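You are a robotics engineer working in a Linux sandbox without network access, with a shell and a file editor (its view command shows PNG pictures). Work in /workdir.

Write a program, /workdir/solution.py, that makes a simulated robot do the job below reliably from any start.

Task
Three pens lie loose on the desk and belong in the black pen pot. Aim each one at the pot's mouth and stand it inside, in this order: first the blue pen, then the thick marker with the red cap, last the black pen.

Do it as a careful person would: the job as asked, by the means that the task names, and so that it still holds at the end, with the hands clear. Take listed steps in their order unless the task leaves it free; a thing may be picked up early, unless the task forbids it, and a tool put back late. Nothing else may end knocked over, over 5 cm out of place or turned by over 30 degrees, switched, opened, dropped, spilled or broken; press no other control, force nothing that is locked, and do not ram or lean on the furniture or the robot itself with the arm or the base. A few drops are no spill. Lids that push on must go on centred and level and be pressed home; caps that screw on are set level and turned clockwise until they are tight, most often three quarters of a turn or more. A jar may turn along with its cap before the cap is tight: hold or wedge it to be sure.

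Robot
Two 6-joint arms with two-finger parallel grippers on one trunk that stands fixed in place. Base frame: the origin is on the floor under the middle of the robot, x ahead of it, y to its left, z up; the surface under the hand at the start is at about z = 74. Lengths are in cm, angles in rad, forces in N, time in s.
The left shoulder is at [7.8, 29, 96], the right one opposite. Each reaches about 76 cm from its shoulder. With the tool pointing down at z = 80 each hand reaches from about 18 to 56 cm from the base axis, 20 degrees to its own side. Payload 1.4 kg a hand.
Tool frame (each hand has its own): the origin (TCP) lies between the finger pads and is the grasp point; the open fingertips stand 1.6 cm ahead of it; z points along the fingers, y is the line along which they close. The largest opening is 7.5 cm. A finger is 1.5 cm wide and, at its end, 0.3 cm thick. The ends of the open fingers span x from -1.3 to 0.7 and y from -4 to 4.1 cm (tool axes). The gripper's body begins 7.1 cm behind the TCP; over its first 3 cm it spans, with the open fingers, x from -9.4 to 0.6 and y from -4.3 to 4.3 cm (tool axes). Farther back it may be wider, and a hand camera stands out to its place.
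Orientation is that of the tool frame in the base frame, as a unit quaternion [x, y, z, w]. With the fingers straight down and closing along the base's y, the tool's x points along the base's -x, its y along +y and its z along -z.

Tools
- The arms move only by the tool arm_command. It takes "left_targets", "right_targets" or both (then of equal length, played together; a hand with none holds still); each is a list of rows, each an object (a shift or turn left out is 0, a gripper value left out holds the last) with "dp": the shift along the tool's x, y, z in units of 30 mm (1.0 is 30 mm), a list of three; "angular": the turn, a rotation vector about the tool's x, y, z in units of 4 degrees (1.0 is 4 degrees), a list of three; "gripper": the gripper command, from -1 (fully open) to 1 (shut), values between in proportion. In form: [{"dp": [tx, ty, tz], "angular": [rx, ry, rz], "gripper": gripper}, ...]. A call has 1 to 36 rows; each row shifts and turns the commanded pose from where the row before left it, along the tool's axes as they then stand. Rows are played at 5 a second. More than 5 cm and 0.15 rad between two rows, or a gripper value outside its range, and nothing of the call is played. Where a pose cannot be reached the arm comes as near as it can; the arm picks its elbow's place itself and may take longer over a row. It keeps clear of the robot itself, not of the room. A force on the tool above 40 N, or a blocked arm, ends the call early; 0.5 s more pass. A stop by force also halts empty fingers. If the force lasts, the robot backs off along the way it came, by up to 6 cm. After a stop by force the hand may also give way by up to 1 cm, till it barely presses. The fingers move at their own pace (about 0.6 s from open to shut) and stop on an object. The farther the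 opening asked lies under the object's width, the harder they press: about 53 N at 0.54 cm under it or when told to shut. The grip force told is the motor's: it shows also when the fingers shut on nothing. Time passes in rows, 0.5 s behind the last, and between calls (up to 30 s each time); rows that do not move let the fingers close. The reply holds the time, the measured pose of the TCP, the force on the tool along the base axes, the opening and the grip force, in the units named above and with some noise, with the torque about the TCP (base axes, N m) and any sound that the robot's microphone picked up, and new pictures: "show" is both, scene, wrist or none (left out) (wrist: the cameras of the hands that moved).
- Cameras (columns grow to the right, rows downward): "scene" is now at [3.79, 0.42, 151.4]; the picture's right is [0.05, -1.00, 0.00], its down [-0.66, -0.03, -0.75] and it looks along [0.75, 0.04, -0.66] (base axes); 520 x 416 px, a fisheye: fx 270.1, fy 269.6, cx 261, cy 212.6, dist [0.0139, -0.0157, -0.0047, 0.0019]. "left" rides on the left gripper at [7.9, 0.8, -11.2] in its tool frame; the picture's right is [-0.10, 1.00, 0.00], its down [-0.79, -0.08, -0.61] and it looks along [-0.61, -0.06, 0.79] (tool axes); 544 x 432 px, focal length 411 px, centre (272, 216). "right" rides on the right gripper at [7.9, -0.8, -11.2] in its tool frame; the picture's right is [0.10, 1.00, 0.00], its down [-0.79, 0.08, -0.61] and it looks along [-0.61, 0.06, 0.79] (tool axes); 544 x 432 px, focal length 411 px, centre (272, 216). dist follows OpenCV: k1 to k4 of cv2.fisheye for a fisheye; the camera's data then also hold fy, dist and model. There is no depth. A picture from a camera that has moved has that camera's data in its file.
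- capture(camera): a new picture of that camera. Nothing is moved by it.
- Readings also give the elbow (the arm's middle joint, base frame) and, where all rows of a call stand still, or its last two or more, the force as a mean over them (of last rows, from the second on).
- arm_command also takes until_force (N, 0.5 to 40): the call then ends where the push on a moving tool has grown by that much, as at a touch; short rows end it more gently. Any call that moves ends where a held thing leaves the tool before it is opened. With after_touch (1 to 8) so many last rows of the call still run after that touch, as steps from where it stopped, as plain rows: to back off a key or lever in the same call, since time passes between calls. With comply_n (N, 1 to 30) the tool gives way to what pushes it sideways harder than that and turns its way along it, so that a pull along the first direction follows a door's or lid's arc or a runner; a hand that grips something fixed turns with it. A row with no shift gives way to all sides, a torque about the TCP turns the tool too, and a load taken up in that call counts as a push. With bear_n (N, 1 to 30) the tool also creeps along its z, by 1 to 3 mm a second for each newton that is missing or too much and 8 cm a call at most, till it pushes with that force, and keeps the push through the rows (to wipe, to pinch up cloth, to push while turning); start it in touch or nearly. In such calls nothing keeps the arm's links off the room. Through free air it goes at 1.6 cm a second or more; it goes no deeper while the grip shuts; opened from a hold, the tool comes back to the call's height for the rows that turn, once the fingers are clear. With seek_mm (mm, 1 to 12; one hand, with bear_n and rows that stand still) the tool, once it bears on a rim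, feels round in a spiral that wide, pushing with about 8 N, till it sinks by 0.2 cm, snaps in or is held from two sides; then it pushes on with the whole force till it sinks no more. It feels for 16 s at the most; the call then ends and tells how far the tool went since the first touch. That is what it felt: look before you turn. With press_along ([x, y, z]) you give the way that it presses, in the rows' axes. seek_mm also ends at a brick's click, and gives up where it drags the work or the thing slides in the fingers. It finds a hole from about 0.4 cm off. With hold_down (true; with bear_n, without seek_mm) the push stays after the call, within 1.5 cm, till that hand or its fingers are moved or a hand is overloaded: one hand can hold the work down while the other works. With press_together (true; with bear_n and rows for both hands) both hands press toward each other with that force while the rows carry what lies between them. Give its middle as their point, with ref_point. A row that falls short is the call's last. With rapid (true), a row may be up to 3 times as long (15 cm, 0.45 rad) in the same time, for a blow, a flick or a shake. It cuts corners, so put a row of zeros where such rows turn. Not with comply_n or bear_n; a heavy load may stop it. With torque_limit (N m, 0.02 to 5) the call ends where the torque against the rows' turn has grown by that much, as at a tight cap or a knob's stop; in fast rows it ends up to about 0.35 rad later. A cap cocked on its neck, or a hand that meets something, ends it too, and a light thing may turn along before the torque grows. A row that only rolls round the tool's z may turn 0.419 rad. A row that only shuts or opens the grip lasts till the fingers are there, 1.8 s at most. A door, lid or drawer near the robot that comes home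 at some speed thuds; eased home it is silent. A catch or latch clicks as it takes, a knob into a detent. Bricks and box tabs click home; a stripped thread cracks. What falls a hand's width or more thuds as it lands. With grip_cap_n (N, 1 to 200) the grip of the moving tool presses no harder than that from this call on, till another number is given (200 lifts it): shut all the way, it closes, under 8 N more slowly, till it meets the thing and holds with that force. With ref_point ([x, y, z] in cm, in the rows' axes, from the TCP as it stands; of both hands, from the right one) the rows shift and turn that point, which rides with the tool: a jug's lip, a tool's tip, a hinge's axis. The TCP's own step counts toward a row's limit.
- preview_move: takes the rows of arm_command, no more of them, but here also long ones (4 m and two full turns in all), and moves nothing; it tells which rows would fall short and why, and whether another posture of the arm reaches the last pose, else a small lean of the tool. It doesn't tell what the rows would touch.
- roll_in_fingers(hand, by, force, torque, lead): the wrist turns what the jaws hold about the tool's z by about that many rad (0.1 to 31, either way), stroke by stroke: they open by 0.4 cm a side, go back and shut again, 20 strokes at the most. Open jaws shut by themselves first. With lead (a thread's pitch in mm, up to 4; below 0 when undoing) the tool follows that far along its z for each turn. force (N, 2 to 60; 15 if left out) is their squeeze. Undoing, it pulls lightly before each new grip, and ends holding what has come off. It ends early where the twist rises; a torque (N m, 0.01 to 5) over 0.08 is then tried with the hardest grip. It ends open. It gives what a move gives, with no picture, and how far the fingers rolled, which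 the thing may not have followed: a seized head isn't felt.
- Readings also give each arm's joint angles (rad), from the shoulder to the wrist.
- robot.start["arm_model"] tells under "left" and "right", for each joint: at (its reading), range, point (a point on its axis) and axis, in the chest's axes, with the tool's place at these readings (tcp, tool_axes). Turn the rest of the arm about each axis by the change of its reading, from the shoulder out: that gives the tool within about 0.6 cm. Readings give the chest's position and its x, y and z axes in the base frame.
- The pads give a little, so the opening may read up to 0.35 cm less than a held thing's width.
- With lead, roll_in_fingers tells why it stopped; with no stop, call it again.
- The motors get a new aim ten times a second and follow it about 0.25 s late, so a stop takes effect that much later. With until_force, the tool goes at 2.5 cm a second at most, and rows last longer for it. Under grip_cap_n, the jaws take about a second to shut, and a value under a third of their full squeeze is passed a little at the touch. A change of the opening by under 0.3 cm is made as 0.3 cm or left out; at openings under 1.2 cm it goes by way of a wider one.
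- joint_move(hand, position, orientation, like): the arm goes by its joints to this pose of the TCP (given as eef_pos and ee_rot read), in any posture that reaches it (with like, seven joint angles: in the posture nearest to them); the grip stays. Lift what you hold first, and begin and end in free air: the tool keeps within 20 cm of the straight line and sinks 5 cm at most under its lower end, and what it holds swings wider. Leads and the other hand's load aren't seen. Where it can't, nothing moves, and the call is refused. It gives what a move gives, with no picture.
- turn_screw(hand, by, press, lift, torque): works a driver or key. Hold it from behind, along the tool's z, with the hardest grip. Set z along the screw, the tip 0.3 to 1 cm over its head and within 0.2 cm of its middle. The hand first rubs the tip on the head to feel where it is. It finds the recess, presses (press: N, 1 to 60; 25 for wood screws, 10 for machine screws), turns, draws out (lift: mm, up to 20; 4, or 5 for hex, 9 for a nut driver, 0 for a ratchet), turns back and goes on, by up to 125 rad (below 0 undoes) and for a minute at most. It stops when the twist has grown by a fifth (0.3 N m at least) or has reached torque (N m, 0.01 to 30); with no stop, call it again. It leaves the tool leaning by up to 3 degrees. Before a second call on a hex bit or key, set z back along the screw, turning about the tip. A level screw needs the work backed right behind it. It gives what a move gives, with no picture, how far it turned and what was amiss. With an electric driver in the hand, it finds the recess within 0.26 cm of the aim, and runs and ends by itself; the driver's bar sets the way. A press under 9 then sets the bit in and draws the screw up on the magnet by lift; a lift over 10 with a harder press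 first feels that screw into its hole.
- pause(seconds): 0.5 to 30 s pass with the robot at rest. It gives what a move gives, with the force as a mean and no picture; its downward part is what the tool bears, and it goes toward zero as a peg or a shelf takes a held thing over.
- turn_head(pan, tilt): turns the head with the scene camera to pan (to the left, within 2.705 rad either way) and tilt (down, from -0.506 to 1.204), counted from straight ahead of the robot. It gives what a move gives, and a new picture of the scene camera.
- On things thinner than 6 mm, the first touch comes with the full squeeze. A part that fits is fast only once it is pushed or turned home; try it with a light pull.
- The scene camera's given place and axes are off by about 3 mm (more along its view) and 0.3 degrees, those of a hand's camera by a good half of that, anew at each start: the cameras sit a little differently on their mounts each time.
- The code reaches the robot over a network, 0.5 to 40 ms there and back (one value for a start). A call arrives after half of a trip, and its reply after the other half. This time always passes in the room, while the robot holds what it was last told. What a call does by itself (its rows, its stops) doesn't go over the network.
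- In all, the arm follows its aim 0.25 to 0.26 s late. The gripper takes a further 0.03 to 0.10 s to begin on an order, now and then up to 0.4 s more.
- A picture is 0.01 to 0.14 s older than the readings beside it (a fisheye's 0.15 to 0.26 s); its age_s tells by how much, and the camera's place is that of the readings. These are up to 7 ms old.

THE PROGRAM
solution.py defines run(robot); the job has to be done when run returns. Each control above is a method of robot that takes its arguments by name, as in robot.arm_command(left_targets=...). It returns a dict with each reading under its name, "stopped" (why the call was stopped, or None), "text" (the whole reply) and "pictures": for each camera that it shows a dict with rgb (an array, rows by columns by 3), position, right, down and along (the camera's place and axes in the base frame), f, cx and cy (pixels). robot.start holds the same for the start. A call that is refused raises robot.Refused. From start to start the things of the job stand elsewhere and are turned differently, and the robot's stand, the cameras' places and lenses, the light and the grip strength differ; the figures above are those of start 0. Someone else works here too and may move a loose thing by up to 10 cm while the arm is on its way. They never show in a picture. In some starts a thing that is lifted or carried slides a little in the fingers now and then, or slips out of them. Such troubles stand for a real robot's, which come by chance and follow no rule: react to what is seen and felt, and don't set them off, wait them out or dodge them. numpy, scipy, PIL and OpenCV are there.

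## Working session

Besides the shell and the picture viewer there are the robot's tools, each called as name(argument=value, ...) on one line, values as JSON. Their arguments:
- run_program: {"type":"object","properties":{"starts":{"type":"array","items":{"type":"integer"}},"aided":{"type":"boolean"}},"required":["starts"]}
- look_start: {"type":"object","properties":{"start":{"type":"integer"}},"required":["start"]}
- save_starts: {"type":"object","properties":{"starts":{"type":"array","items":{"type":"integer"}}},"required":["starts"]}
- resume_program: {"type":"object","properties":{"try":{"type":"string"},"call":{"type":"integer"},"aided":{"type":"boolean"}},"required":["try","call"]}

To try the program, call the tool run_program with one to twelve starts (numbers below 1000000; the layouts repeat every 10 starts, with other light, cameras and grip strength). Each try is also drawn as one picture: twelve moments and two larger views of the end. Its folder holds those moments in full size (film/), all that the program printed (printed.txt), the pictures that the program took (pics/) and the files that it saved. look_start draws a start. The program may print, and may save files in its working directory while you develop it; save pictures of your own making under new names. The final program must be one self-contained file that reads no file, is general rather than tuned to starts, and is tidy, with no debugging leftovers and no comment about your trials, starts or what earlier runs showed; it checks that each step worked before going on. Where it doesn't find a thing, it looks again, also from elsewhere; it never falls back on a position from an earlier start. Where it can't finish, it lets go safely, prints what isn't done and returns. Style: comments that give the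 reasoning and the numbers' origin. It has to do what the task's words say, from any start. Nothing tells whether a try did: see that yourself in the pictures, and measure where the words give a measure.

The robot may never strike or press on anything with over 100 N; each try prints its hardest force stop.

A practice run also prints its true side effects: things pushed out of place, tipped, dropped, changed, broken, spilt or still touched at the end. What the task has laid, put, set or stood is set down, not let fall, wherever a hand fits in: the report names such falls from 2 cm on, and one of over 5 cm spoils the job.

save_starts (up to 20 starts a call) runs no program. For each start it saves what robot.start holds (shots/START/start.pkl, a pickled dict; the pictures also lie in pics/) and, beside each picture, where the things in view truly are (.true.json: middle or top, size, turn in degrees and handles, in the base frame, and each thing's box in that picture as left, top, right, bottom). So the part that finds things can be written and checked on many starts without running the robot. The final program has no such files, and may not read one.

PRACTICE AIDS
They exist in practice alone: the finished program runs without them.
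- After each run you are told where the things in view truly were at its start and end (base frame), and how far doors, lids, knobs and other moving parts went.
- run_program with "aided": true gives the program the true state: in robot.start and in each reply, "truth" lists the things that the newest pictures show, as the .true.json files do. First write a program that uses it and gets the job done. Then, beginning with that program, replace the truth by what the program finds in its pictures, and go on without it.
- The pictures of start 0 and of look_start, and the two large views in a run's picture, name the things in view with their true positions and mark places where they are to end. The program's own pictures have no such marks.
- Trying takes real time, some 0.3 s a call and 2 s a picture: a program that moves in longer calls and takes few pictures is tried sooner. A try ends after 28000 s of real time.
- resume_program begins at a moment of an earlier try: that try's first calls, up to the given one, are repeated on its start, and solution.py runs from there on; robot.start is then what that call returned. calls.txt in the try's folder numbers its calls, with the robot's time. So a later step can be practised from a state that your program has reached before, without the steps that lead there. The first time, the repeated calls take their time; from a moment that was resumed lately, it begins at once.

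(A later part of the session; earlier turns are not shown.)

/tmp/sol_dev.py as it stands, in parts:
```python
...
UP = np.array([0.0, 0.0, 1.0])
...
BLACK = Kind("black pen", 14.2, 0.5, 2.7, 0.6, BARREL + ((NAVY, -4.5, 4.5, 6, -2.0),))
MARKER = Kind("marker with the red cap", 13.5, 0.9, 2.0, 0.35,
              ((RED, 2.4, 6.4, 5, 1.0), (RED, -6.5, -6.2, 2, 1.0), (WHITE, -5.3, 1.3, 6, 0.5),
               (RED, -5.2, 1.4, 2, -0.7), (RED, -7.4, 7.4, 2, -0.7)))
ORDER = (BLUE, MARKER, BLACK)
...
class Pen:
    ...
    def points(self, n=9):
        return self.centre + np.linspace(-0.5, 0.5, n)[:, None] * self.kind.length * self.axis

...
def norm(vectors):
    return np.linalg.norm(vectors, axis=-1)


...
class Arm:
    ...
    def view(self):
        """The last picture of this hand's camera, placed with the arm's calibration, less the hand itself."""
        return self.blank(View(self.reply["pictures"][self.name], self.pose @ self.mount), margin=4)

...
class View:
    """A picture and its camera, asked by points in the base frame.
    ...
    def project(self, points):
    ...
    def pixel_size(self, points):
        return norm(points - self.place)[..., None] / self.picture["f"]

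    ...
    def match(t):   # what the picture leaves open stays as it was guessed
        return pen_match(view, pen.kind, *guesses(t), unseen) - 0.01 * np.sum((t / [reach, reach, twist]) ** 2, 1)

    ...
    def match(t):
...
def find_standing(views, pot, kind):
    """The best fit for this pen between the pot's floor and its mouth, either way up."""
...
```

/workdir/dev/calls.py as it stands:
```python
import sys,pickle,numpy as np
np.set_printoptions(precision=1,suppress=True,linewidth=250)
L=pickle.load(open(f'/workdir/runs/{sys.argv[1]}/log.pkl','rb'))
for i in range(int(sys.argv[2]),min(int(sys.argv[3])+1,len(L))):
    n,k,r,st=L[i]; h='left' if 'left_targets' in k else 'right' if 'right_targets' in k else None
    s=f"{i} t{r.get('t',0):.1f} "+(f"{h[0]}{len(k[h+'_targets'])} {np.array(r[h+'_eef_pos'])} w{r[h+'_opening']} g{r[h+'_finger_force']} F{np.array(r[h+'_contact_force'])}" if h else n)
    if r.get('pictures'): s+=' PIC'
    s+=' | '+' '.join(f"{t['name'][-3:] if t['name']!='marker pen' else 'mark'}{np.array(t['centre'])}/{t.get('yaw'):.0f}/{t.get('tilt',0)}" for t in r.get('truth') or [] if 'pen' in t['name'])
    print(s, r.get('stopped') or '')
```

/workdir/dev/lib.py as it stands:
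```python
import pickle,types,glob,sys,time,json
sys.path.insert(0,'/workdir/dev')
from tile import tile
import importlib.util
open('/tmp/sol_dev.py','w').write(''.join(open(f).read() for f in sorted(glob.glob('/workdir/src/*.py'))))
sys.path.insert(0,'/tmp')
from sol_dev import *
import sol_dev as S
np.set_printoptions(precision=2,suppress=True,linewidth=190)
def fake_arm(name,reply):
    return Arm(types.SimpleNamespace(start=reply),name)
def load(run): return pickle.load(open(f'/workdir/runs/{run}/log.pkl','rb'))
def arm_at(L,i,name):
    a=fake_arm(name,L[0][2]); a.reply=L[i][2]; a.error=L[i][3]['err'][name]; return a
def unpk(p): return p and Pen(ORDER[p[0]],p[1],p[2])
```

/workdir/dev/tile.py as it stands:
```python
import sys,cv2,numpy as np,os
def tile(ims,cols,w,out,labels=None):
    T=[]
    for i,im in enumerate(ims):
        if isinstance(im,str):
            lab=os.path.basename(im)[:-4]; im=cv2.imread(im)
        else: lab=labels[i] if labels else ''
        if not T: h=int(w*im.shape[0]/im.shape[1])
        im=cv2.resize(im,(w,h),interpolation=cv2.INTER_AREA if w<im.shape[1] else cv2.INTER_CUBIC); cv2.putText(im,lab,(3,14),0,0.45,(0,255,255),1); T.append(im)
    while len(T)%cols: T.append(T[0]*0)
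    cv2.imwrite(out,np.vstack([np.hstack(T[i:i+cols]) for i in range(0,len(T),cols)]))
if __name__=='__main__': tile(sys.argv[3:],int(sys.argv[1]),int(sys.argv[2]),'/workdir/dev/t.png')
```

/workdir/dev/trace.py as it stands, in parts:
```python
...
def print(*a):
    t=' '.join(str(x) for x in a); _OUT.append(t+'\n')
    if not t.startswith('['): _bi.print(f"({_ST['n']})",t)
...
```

View /workdir/dev/t.png

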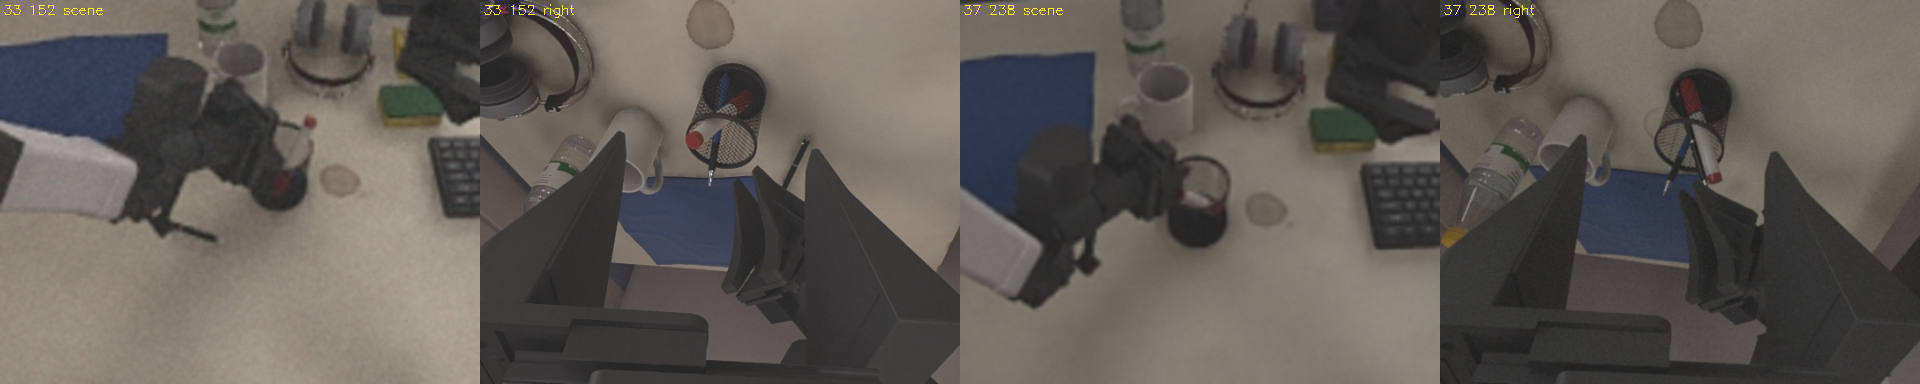

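View /workdir/runs/008_start38/film.png

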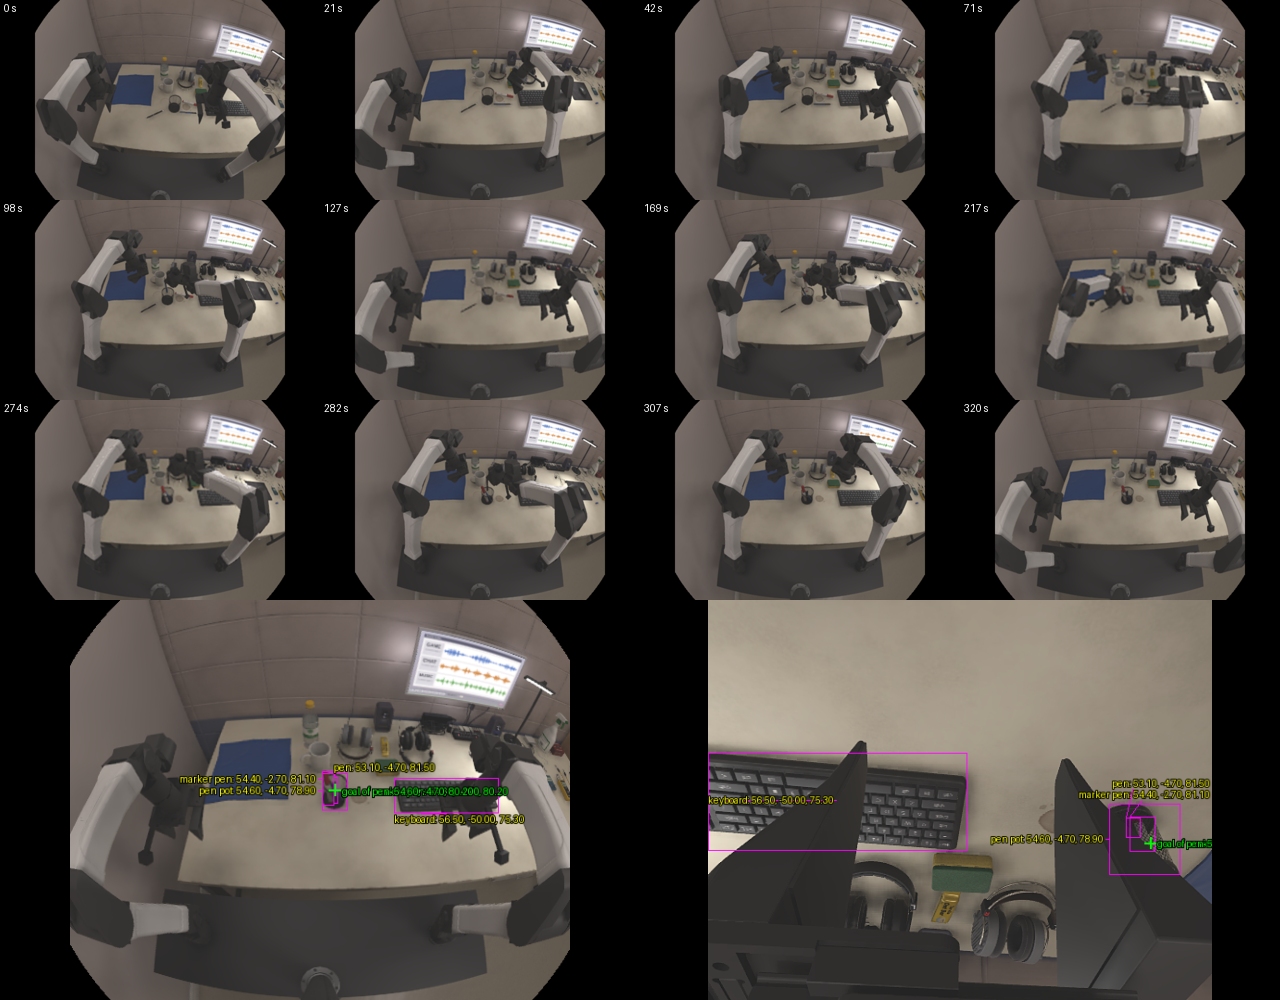

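```bash
cd /workdir; cat > dev/potmoves.py <<'E'
import sys,glob,pickle,numpy as np
np.set_printoptions(precision=1,suppress=True,linewidth=250)
for run in sorted(glob.glob(f'/workdir/runs/{sys.argv[1]}_*')):
    L=pickle.load(open(run+'/log.pkl','rb')); last=None; out=[]
    for i,(n,k,r,st) in enumerate(L):
        p=[t for t in r.get('truth') or [] if t['name']=='pen pot']
        if not p: continue
        c=np.array(p[0]['centre'])
        if last is not None and (np.linalg.norm(c-last)>0.15 or p[0].get('tilt',0)>1): out.append(f"{i}:{np.linalg.norm(c-last):.1f}"+(f"/t{p[0]['tilt']}" if p[0].get('tilt') else ''))
        last=c
    print(run[14:],' '.join(out))
E
python3 dev/potmoves.py 008; grep -E "plan_entry (left|right)@.* w[0-2]|find_standing|lower_in" runs/008_start34/trace.txt | cut -c1-220;  grep -h find_pot runs/008_*/trace.txt | awk '{print $NF}' | sort -n | head -20 | tr '\n' ' '; echo; grep -h sight_pot runs/008_*/trace.txt | awk '{print $NF}' | sort -n | head -20 | tr '\n' ' '
```

```text
008_start30 
008_start31 192:0.2
008_start32 243:0.8
008_start33 66:0.2
008_start34 71:0.2 171:0.2 172:0.3 173:0.3 174:0.3 183:0.2
008_start35 
008_start36 
008_start37 180:0.3 237:1.2
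008_start38 71:0.2
008_start39 93:0.3
[35 t73] plan_entry right@[ 53.5  -14.51  79.48] w0.82 -> <entry [58.12  0.1  74.3 ] b53 l8 c0.10> 
[37 t82] plan_entry right@[ 60.     2.24 102.16] w0.82 -> <entry [57.74  0.6  74.3 ] b53 l8 c0.01> 
[71 t111] lower_in right@[57.67  0.42 86.28] w0.82 -> <blue  [5.27 0.   2.79] [-0.99  0.   -0.15] s0.71> True 
[76 t119] find_standing  -> <blue  [59.12  2.29 80.87] [0.22 0.31 0.92] s0.58> | est [59.12  2.29 80.87] tilt 68 true-est [ 1.08 -0.39  0.23] yaw 55.0 tilt 69 z [74.3, 87.9]
[97 t152] plan_entry right@[ 62.92 -11.07  80.  ] w1.56 -> <entry [59.45 -0.28 74.3 ] b45 l-2 c1.80> 
[124 t194] plan_entry left@[40.81 22.16 78.81] w1.85 -> <entry [59.45 -0.68 74.3 ] b-37 l-2 c1.62> 
[126 t201] plan_entry left@[ 57.89   0.7  103.62] w1.85 -> <entry [59.47 -0.75 74.3 ] b-52 l-8 c1.38> 
[147 t221] lower_in left@[57.4   1.43 91.2 ] w1.85 -> <marke [4.76 0.25 2.58] [-0.95 -0.   -0.32] s0.44> False 
[149 t224] plan_entry left@[57.43  1.69 99.27] w1.85 -> <entry [56.33  1.57 74.3 ] b-44 l8 c2.11> 
[183 t255] lower_in left@[56.83  1.11 86.59] w1.85 -> <marke [4.74 0.   2.65] [-0.96 -0.   -0.28] s0.43> True 
[189 t265] find_standing  -> <blue  [61.08  0.3  80.49] [0.49 0.02 0.87] s0.45> | est [61.08  0.3  80.49] tilt 61 true-est [ 1.22 -0.5   0.21] yaw -2.0 tilt 88 z [74.1, 87.2]
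[189 t265] find_standing  -> <marke [59.17  0.58 80.59] [-0.3   0.2   0.93] s0.49> | est [59.17  0.58 80.59] tilt 69 true-est [-0.67  0.52  0.51] yaw -55.0 tilt 90 z [74.4, 87.9]
[208 t295] plan_entry left@[51.72 14.15 77.95] w1.1 -> <entry [58.95 -1.62 74.3 ] b-59 l-2 c2.22> 
[234 t335] plan_entry right@[45.17 -7.22 79.11] w0.84 -> <entry [58.95 -2.03 74.3 ] b52 l4 c1.82> 
[236 t342] plan_entry right@[ 59.54  -1.59 103.51] w0.84 -> <entry [59.09 -2.08 74.3 ] b52 l4 c1.82> 
[264 t366] lower_in right@[58.63 -2.4  86.32] w0.84 -> <black [ 4.93 -0.19  2.91] [-0.97  0.   -0.26] s0.55> True 
[269 t374] find_standing  -> <blue  [60.91  0.12 80.46] [0.5  0.03 0.87] s0.35> | est [60.91  0.12 80.46] tilt 60 true-est [-0.71  0.28 -0.06] yaw 77.0 tilt 67 z [74.1, 86.7]
[269 t374] find_standing  -> <marke [57.9   0.8  80.98] [-0.01  0.14  0.99] s0.48> | est [57.9   0.8  80.98] tilt 82 true-est [0.6  0.2  0.12] yaw -56.0 tilt 90 z [74.4, 87.9]
[269 t374] find_standing  -> <black [60.27  1.73 80.59] [-0.18  0.43  0.89] s0.23> | est [60.27  1.73 80.59] tilt 62 true-est [-0.07 -1.33 -0.19] yaw 77.0 tilt 67 z [74.1, 86.7]
0.27 0.27 0.28 0.29 0.29 0.29 0.30 0.30 0.30 0.30 0.30 0.30 0.31 0.31 0.32 0.32 0.32 0.32 0.33 0.33 
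0.37 0.38 0.39 0.39 0.40 0.40 0.41 0.42 0.43 0.44 0.44 0.45 0.45 0.45 0.45 0.45 0.45 0.46 0.46 0.46 
```

```bash
cd /workdir; grep -E "find_pot|sight_pot" runs/008_*/trace.txt | awk '$NF<0.42' | cut -c10-120; python3 dev/calls.py 008_start32 236 245 | cut -c1-220; python3 dev/calls.py 008_start37 230 238 | cut -c1-220; grep -E "plan_entry (left|right)@.* w[0-2]|find_standing|lower_in" runs/008_start3[27]/trace.txt | cut -c10-240
```

```text
start30/trace.txt:[8 t20] find_pot  -> [53.92  5.15 74.  ] 0.30 
start30/trace.txt:[17 t41] find_pot  -> [53.92  5.08 74.  ] 0.32 
start30/trace.txt:[278 t396] sight_pot  -> [  0.82 -13.17  45.64] 0.40 
start31/trace.txt:[8 t19] find_pot  -> [63.27 -1.95 74.  ] 0.33 
start31/trace.txt:[15 t35] find_pot  -> [63.25 -2.   74.  ] 0.41 
start31/trace.txt:[17 t43] find_pot  -> [63.2  -2.02 74.  ] 0.30 
start31/trace.txt:[278 t403] sight_pot  -> [  1.61 -13.89  45.68] 0.39 
start32/trace.txt:[8 t19] find_pot  -> [53.6   0.28 74.  ] 0.31 
start32/trace.txt:[17 t40] find_pot  -> [53.6  0.2 74. ] 0.31 
start32/trace.txt:[245 t352] find_pot  -> [53.2   0.62 74.  ] 0.39 
start33/trace.txt:[8 t17] find_pot  -> [54.33 -5.1  74.  ] 0.30 
start33/trace.txt:[17 t39] find_pot  -> [54.33 -5.17 74.  ] 0.27 
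start33/trace.txt:[152 t219] find_pot  -> [54.75 -5.2  74.  ] 0.28 
start33/trace.txt:[211 t299] sight_pot  -> [ -1.37 -13.04  46.52] 0.41 
start34/trace.txt:[8 t19] find_pot  -> [58.15  0.5  74.  ] 0.33 
start34/trace.txt:[17 t42] find_pot  -> [58.1   0.47 74.  ] 0.32 
start34/trace.txt:[187 t260] find_pot  -> [59.75  0.38 74.  ] 0.38 
start34/trace.txt:[268 t373] sight_pot  -> [  1.71 -13.13  46.6 ] 0.39 
start35/trace.txt:[8 t19] find_pot  -> [50.5   5.28 74.  ] 0.27 
start35/trace.txt:[17 t40] find_pot  -> [50.5   5.15 74.  ] 0.29 
start35/trace.txt:[97 t153] sight_pot  -> [  0.98 -12.43  46.62] 0.40 
start35/trace.txt:[194 t277] find_pot  -> [50.65  5.2  74.  ] 0.38 
start35/trace.txt:[275 t394] find_pot  -> [50.62  5.22 74.  ] 0.40 
start35/trace.txt:[275 t394] sight_pot  -> [  0.66 -12.56  46.66] 0.37 
start35/trace.txt:[276 t396] find_pot  -> [50.62  5.22 74.  ] 0.41 
start35/trace.txt:[280 t405] find_pot  -> [50.62  5.22 74.  ] 0.41 
start36/trace.txt:[8 t19] find_pot  -> [54.45 -0.05 74.  ] 0.30 
start36/trace.txt:[17 t40] find_pot  -> [54.45 -0.17 74.  ] 0.32 
start37/trace.txt:[8 t18] find_pot  -> [49.58  0.25 74.  ] 0.29 
start37/trace.txt:[17 t39] find_pot  -> [49.58  0.05 74.  ] 0.29 
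start37/trace.txt:[183 t279] find_pot  -> [50.08  0.05 74.  ] 0.39 
start37/trace.txt:[238 t354] find_pot  -> [49.1   0.68 74.  ] 0.33 
start38/trace.txt:[8 t17] find_pot  -> [54.38 -4.72 74.  ] 0.33 
start38/trace.txt:[17 t39] find_pot  -> [54.42 -4.8  74.  ] 0.30 
start38/trace.txt:[218 t308] sight_pot  -> [  1.26 -13.42  46.26] 0.38 
start39/trace.txt:[8 t18] find_pot  -> [ 87.65 -31.62  74.  ] 0.32 
start39/trace.txt:[17 t40] find_pot  -> [54.1  0.6 74. ] 0.30 
start39/trace.txt:[238 t353] find_pot  -> [54.48  0.8  74.  ] 0.38 
236 t343.5 l1 [53.1 -0.6 87.8] w1.1 g26.9 F[ 1.1 -0.2  2.9] | pen[54.5 -0.5 80.3]/117/111 pot[54.2 -0.2 78.9]/-90/0 mark[52.5  0.4 81.1]/37/90 pen[53.2 -2.  82.9]/-82/93 
237 t344.2 l1 [53.2 -0.7 87.8] w1.1 g26.5 F[-2.5  1.7  3.5] | pen[54.5 -0.5 80.3]/117/111 pot[54.2 -0.2 78.9]/-90/0 mark[52.6  0.3 81.2]/-20/90 pen[53.4 -2.1 82.9]/-74/93 
238 t344.9 l1 [53.3 -0.8 87.8] w1.1 g26.4 F[ 0.3 -0.1  2.9] | pen[54.5 -0.5 80.3]/117/111 pot[54.2 -0.2 78.9]/-90/0 mark[52.6  0.3 81.2]/-24/89 pen[53.6 -2.2 82.9]/-65/94 
239 t345.7 l1 [53.3 -0.8 87.8] w1.1 g26.3 F[0.  0.2 1.6] | pen[54.5 -0.5 80.3]/117/111 pot[54.2 -0.2 78.9]/-90/0 mark[52.6  0.3 81.2]/-25/89 pen[53.6 -2.2 82.9]/-60/94 
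240 t346.4 l1 [53.4 -0.8 87.7] w1.1 g26.1 F[ 0.4 -0.3  3.6] | pen[54.5 -0.5 80.3]/117/111 pot[54.2 -0.1 78.9]/-90/0 mark[52.7  0.3 81.2]/-25/89 pen[53.7 -2.3 82.9]/-55/95 
241 t347.2 l1 [53.3 -0.8 87.7] w1.1 g26.3 F[ 1.4 -0.9  3.7] | pen[54.5 -0.5 80.3]/117/111 pot[54.2 -0.1 78.9]/-90/0 mark[52.6  0.3 81.2]/-26/89 pen[53.7 -2.3 83. ]/-52/96 
242 t347.9 l1 [53.3 -0.8 87.7] w2.21 g0.0 F[-1.1  0.4  3.4] | pen[54.5 -0.5 80.3]/117/111 pot[54.2 -0.1 78.9]/-90/0 mark[52.9  0.4 81.2]/12/87 pen[52.3 -0.8 80.6]/-55/117 
243 t349.6 l6 [50.4  2.5 88.5] w2.21 g0.0 F[ 4.2 -2.7 -4.1] | pen[53.9  0.  80.3]/114/111 pot[53.6  0.4 78.9]/-92/0 mark[52.1  2.  81.2]/81/83 pen[51.9  0.1 80.5]/-63/113 
244 t351.3 r5 [ 43.6 -17.1 102.9] w7.49 g0.1 F[3.9 2.  2.6] | pen[53.9  0.  80.3]/114/111 pot[53.6  0.4 78.9]/-92/0 mark[52.1  2.  81.2]/81/83 pen[51.9  0.1 80.5]/-63/113 
245 t352.0 r1 [ 43.6 -17.1 102.9] w7.49 g0.1 F[5.3 2.9 2.5] PIC | pen[53.9  0.  80.3]/114/111 pot[53.6  0.4 78.9]/-92/0 mark[52.1  2.  81.2]/81/83 pen[51.9  0.1 80.5]/-63/113 
230 t347.0 l1 [49.4  0.5 89.1] w1.11 g29.7 F[0.3 0.2 1.8] | pen[51.   1.6 81.1]/35/79 pot[49.5 -0.1 78.9]/-90/0 mark[48.7  0.7 80.8]/-48/115 pen[51.4  0.  82.4]/-3/93 
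231 t347.7 l1 [49.5  0.5 88.4] w1.11 g29.5 F[0.4 1.3 3.4] | pen[51.   1.6 81.1]/35/79 pot[49.5 -0.1 78.9]/-90/0 mark[48.7  0.7 80.8]/-48/115 pen[51.4  0.  81.7]/-3/93 
232 t348.4 l1 [49.5  0.4 88.4] w1.11 g29.5 F[-0.1  0.4  3.1] | pen[51.   1.6 81.1]/35/79 pot[49.5 -0.1 78.9]/-90/0 mark[48.7  0.7 80.8]/-48/115 pen[51.6 -0.1 81.8]/-8/93 
233 t349.1 l1 [49.6  0.3 88.4] w1.11 g29.9 F[-0.7  0.9  5.6] | pen[51.   1.6 81.1]/35/79 pot[49.5 -0.1 78.9]/-90/0 mark[48.7  0.7 80.8]/-48/115 pen[51.7 -0.2 81.8]/-11/94 
234 t349.9 l1 [49.6  0.3 88.4] w1.11 g29.6 F[0.7 0.4 2.7] | pen[51.   1.6 81.1]/35/79 pot[49.5 -0.1 78.9]/-90/0 mark[48.7  0.7 80.8]/-48/115 pen[51.8 -0.2 81.8]/-13/95 
235 t350.6 l1 [49.6  0.3 88.5] w1.11 g29.0 F[-1.7  0.7  4.1] | pen[51.   1.6 81.1]/35/79 pot[49.5 -0.1 78.9]/-90/0 mark[48.7  0.7 80.8]/-48/116 pen[51.9 -0.3 81.9]/-15/95 
236 t351.5 l1 [49.7  0.3 88.5] w2.22 g0.1 F[-1.7  0.8  4. ] | pen[50.6  2.  81.1]/49/75 pot[49.5 -0.1 78.9]/-90/0 mark[48.6  0.4 80.8]/-43/115 pen[50.   0.9 80.4]/-45/120 
237 t353.2 l6 [46.4  3.  89.7] w2.22 g0.2 F[ 1.4 -2.  -2.5] | pen[49.6  2.6 81.1]/48/75 pot[48.5  0.6 78.9]/-90/0 mark[47.7  0.5 80.5]/-45/120 pen[48.9  1.5 80.3]/-45/122 
238 t353.9 r1 [ 44.1 -18.6 103.9] w7.47 g0.0 F[-1.7 -1.3 -0.8] PIC | pen[49.6  2.6 81.1]/48/75 pot[48.5  0.6 78.9]/-90/0 mark[47.7  0.5 80.5]/-45/120 pen[48.9  1.5 80.3]/-45/122 
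start32/trace.txt:[44 t84] plan_entry right@[ 43.35 -18.78  78.59] w0.89 -> <entry [53.2   0.28 74.3 ] b55 l8 c0.03> 
start32/trace.txt:[72 t124] plan_entry left@[38.89  3.53 78.88] w1.15 -> <entry [53.2   0.28 74.3 ] b-54 l8 c0.02> 
start32/trace.txt:[74 t131] plan_entry left@[ 54.95  -2.13 102.55] w1.15 -> <entry [53.56  0.44 74.3 ] b-55 l8 c0.01> 
start32/trace.txt:[106 t159] lower_in left@[54.02  0.34 86.84] w1.15 -> <blue  [ 5.41 -0.31  2.54] [ 0.98 -0.    0.18] s0.71> True 
start32/trace.txt:[112 t168] find_standing  -> <blue  [54.48 -0.65 80.29] [-0.24  0.48 -0.84] s0.58> | est [54.48 -0.65 80.29] tilt 58 true-est [0.02 0.15 0.01] yaw 117.0 tilt 111 z [74.0, 86.5]
start32/trace.txt:[129 t196] plan_entry right@[ 57.13 -15.08  78.56] w1.56 -> <entry [52.27 -0.7  74.3 ] b55 l4 c1.66> 
start32/trace.txt:[158 t240] plan_entry right@[44.46 -9.56 78.57] w1.85 -> <entry [52.27 -0.7  74.3 ] b55 l4 c1.67> 
start32/trace.txt:[160 t248] plan_entry right@[ 53.16   0.04 102.22] w1.85 -> <entry [52.18 -0.72 74.3 ] b55 l4 c1.61> 
start32/trace.txt:[186 t271] lower_in right@[51.45  0.15 88.43] w1.85 -> <marke [ 7.92 -1.06  3.53] [-0.94 -0.   -0.33] s0.40> True 
start32/trace.txt:[191 t279] find_standing  -> <blue  [54.57 -0.62 80.24] [-0.24  0.49 -0.84] s0.48> | est [54.57 -0.62 80.24] tilt 57 true-est [-0.07  0.12  0.06] yaw 117.0 tilt 111 z [74.0, 86.5]
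start32/trace.txt:[191 t279] find_standing  -> <marke [53.88 -0.01 80.54] [-0.36  0.12  0.92] s0.46> | est [53.88 -0.01 80.54] tilt 67 true-est [-1.38  0.41  0.56] yaw 38.0 tilt 90 z [74.4, 87.9]
start32/trace.txt:[211 t313] plan_entry left@[49.3  19.71 78.83] w1.1 -> <entry [52.65 -1.15 74.3 ] b-62 l4 c2.02> 
start32/trace.txt:[213 t322] plan_entry left@[ 53.13  -1.64 103.79] w1.1 -> <entry [52.92 -2.09 74.3 ] b-55 l-2 c1.85> 
start32/trace.txt:[241 t347] lower_in left@[52.54 -0.83 88.56] w1.1 -> <black [ 5.78 -0.38  2.62] [ 0.97 -0.    0.26] s0.73> True 
start32/trace.txt:[247 t356] find_standing  -> <blue  [54.14  0.12 80.16] [-0.23  0.52 -0.82] s0.47> | est [54.14  0.12 80.16] tilt 56 true-est [-0.24 -0.12  0.14] yaw 114.0 tilt 111 z [74.0, 86.5]
start32/trace.txt:[247 t356] find_standing  -> <marke [51.63  2.15 80.91] [0.07 0.19 0.98] s0.49> | est [51.63  2.15 80.91] tilt 78 true-est [ 0.47 -0.15  0.29] yaw 81.0 tilt 83 z [74.3, 88.1]
start32/trace.txt:[247 t356] find_standing  -> <black [52.3   3.48 81.39] [ 0.02  0.06 -1.  ] s0.28> | est [52.3   3.48 81.39] tilt 86 true-est [-0.4  -3.38 -0.89] yaw -63.0 tilt 113 z [74.0, 87.0]
start37/trace.txt:[70 t134] plan_entry right@[ 40.38 -22.22  79.11] w0.81 -> <entry [49.6  -0.25 74.3 ] b57 l8 c0.03> 
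start37/trace.txt:[72 t142] plan_entry right@[ 50.99   1.72 103.05] w0.81 -> <entry [49.25  0.12 74.3 ] b57 l8 c0.03> 
start37/trace.txt:[101 t167] lower_in right@[49.76  0.29 86.02] w0.81 -> <blue  [4.32 0.31 2.09] [-0.98  0.   -0.17] s0.75> True 
start37/trace.txt:[106 t174] find_standing  -> <blue  [51.25  1.67 80.89] [0.29 0.24 0.93] s0.56> | est [51.25  1.67 80.89] tilt 68 true-est [-0.45 -0.07  0.21] yaw 41.0 tilt 77 z [74.2, 88.0]
start37/trace.txt:[123 t202] plan_entry right@[ 52.64 -11.52  78.47] w1.59 -> <entry [50.25 -1.7  74.3 ] b65 l8 c1.60> 
start37/trace.txt:[149 t244] plan_entry left@[31.11 10.76 79.54] w1.59 -> <entry [50.7 -1.3 74.3] b-49 l-2 c1.76> 
start37/trace.txt:[151 t250] plan_entry left@[ 49.7    0.35 103.46] w1.59 -> <entry [50.63 -1.78 74.3 ] b-57 l-8 c1.43> 
start37/trace.txt:[180 t276] lower_in left@[48.82  0.93 87.  ] w1.59 -> <marke [6.03 0.12 3.19] [ 0.97 -0.    0.24] s0.58> True 
start37/trace.txt:[185 t284] find_standing  -> <blue  [51.56  1.74 80.96] [0.3  0.17 0.94] s0.39> | est [51.56  1.74 80.96] tilt 70 true-est [-0.56 -0.14  0.14] yaw 35.0 tilt 79 z [74.2, 88.1]
start37/trace.txt:[185 t284] find_standing  -> <marke [49.19  0.49 80.25] [ 0.29 -0.38 -0.88] s0.39> | est [49.19  0.49 80.25] tilt 62 true-est [-0.49  0.21  0.55] yaw -48.0 tilt 115 z [74.2, 87.3]
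start37/trace.txt:[204 t318] plan_entry left@[42.54 20.67 79.49] w1.11 -> <entry [52.1  -0.33 74.3 ] b-34 l-2 c2.64> 
start37/trace.txt:[206 t326] plan_entry left@[ 50.52   1.19 103.63] w1.11 -> <entry [51.94 -0.26 74.3 ] b-42 l-2 c1.96> 
start37/trace.txt:[235 t351] lower_in left@[50.53  0.92 87.56] w1.11 -> <black [4.45 0.06 2.86] [-0.97  0.   -0.24] s0.53> True 
```

```bash
cd /workdir; cat > dev/e22.py <<'E'
# overlays of find_standing after each insertion:  e22.py RUNPREFIX [start:call ...]
from lib import *
import re
from multiprocessing import Pool
def one(run):
    L=load(run); seen=set(); out=[]
    for line in open(f'runs/{run}/trace.txt'):
        m=re.match(r'\[(\d+) t\d+\] find_standing',line)
        if not m or m[1] in seen: continue
        seen.add(m[1]); n=int(m[1])
        if sys.argv[2:] and f'{run[9:]}:{n}' not in sys.argv[2:]: continue
        j=next(j for j in range(n+1,len(L)) if L[j][3]); pot=L[j][3]['pot']
        views=[View(L[n][2]['pictures']['scene'])]
        for name in('right','left'):
            i=next(i for i in range(n,0,-1) if name in (L[i][2].get('pictures') or {}))
            a=arm_at(L,i,name); a.error=L[j][3]['err'][name]; views.append(a.view())
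        t0=time.time(); pens=[find_standing(views,pot,ORDER[p[0]]) for p in L[j][3]['standing']]; dt=time.time()-t0
        T=L[n][2].get('truth'); txt=f'{run[9:]}:{n} '; errs=[]
        for p in pens:
            e=0
            if T:
                tp=[t for t in T if t['name']=='pen pot'][0]; off=np.r_[(tp['centre']-pot)[:2],0]
                C=[t for t in T if t['name']==('marker pen' if p.kind is MARKER else 'pen')]
                if p.kind is not MARKER and len(C)==2: C=[C[p.kind is BLACK]]
                e=min(norm((t['centre']-off-p.centre)[:2]) for t in C) if C else 0
            errs.append((p.kind.name[:5],len(pens),e,p.score))
            txt+=f"{p.kind.name[:5]} s{p.score:.2f} e{e:.1f}{'!' if e>0.6 else ' '} "
        ims=[]
        for v in views:
            c=v.project(pot+7*UP); h=int(10/v.pixel_size(pot)[0]); k=300/(2*h)
            x0,y0=int(c[0])-h,int(c[1])-h
            im=cv2.warpAffine(np.ascontiguousarray(v.picture['rgb'][...,::-1]),np.array([[k,0,-x0*k],[0,k,-y0*k]]),(300,300),flags=cv2.INTER_CUBIC)
            im=(255*(im/255)**0.7).astype(np.uint8)
            for p in pens:
                for uv in (v.project(p.points(5))-[x0,y0])*k: cv2.circle(im,tuple(int(round(u)) for u in uv),2,{'blue ':(255,255,0),'marke':(0,255,255),'black':(0,255,0)}[p.kind.name[:5]],-1)
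            ims.append((im,f'{run[9:]} {n}'))
        out.append((txt+f'{dt:.1f}s',ims,errs))
    return out
if __name__=='__main__':
    R=sum(Pool(2).map(one,[r[5:] for r in sorted(glob.glob(f'runs/{sys.argv[1]}_*'))]),[])
    for r in R: print(r[0])
    E=sum([r[2] for r in R],[])
    for k in('blue ','marke','black'):
        for n in(1,2,3):
            X=np.array([e[2:] for e in E if e[:2]==(k,n)])
            if len(X): print(k,n,len(X),'bad',(X[:,0]>0.6).sum(),'median err %.2f'%np.median(X[:,0]),'scores',np.percentile(X[:,1],[0,50]))
    if sys.argv[2:]:
        I=sum([r[1] for r in R],[]); tile([i[0] for i in I],6,300,'/workdir/dev/t.png',[i[1] for i in I])
E
python3 dev/e22.py 008
```

```text
30:79 blue  s0.62 e0.3  0.5s
30:184 blue  s0.28 e0.8! marke s0.65 e0.5  0.8s
30:279 blue  s0.21 e1.8! marke s0.61 e0.4  black s0.34 e0.6  1.3s
31:110 blue  s0.43 e0.3  0.5s
31:198 blue  s0.45 e0.2  marke s0.52 e0.3  0.7s
31:279 blue  s0.43 e0.2  marke s0.46 e0.4  black s0.20 e1.6! 1.1s
32:112 blue  s0.58 e0.5  0.5s
32:191 blue  s0.48 e0.6  marke s0.46 e1.9! 0.7s
32:247 blue  s0.47 e0.6! marke s0.49 e0.1  black s0.28 e3.2! 1.2s
33:72 blue  s0.55 e0.1  0.5s
33:211 blue  s0.35 e0.1  marke s0.48 e0.1  black s0.35 e0.5  1.2s
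34:76 blue  s0.58 e0.3  0.5s
34:189 blue  s0.45 e0.3  marke s0.49 e1.9! 0.7s
34:269 blue  s0.35 e0.3  marke s0.48 e0.8! black s0.23 e1.3! 1.1s
35:98 blue  s0.62 e0.2  0.4s
35:196 blue  s0.51 e0.7! marke s0.47 e1.6! 0.6s
35:276 blue  s0.48 e0.5  marke s0.43 e0.9! black s0.29 e3.1! 1.0s
36:74 blue  s0.52 e0.3  0.5s
36:156 blue  s0.43 e0.5  marke s0.48 e0.2  0.7s
36:235 blue  s0.40 e0.4  marke s0.49 e0.1  black s0.26 e2.8! 1.1s
37:106 blue  s0.56 e0.3  0.5s
37:185 blue  s0.39 e0.0  marke s0.39 e0.4  0.7s
38:76 blue  s0.51 e0.1  0.5s
38:134 blue  s0.39 e0.1  marke s0.56 e1.3! 0.7s
38:220 blue  s0.32 e3.3! marke s0.53 e1.5! black s0.40 e0.1  1.1s
39:99 blue  s0.48 e0.1  0.5s
39:181 blue  s0.32 e0.8! marke s0.44 e0.4  0.7s
39:240 blue  s0.24 e0.5  marke s0.43 e1.4! black s0.30 e0.3  1.0s
blue  1 10 bad 0 median err 0.27 scores [0.43 0.55]
blue  2 9 bad 3 median err 0.53 scores [0.28 0.43]
blue  3 9 bad 3 median err 0.46 scores [0.21 0.35]
marke 2 9 bad 4 median err 0.54 scores [0.39 0.48]
marke 3 9 bad 4 median err 0.44 scores [0.43 0.48]
black 3 9 bad 5 median err 1.34 scores [0.2  0.29]
```

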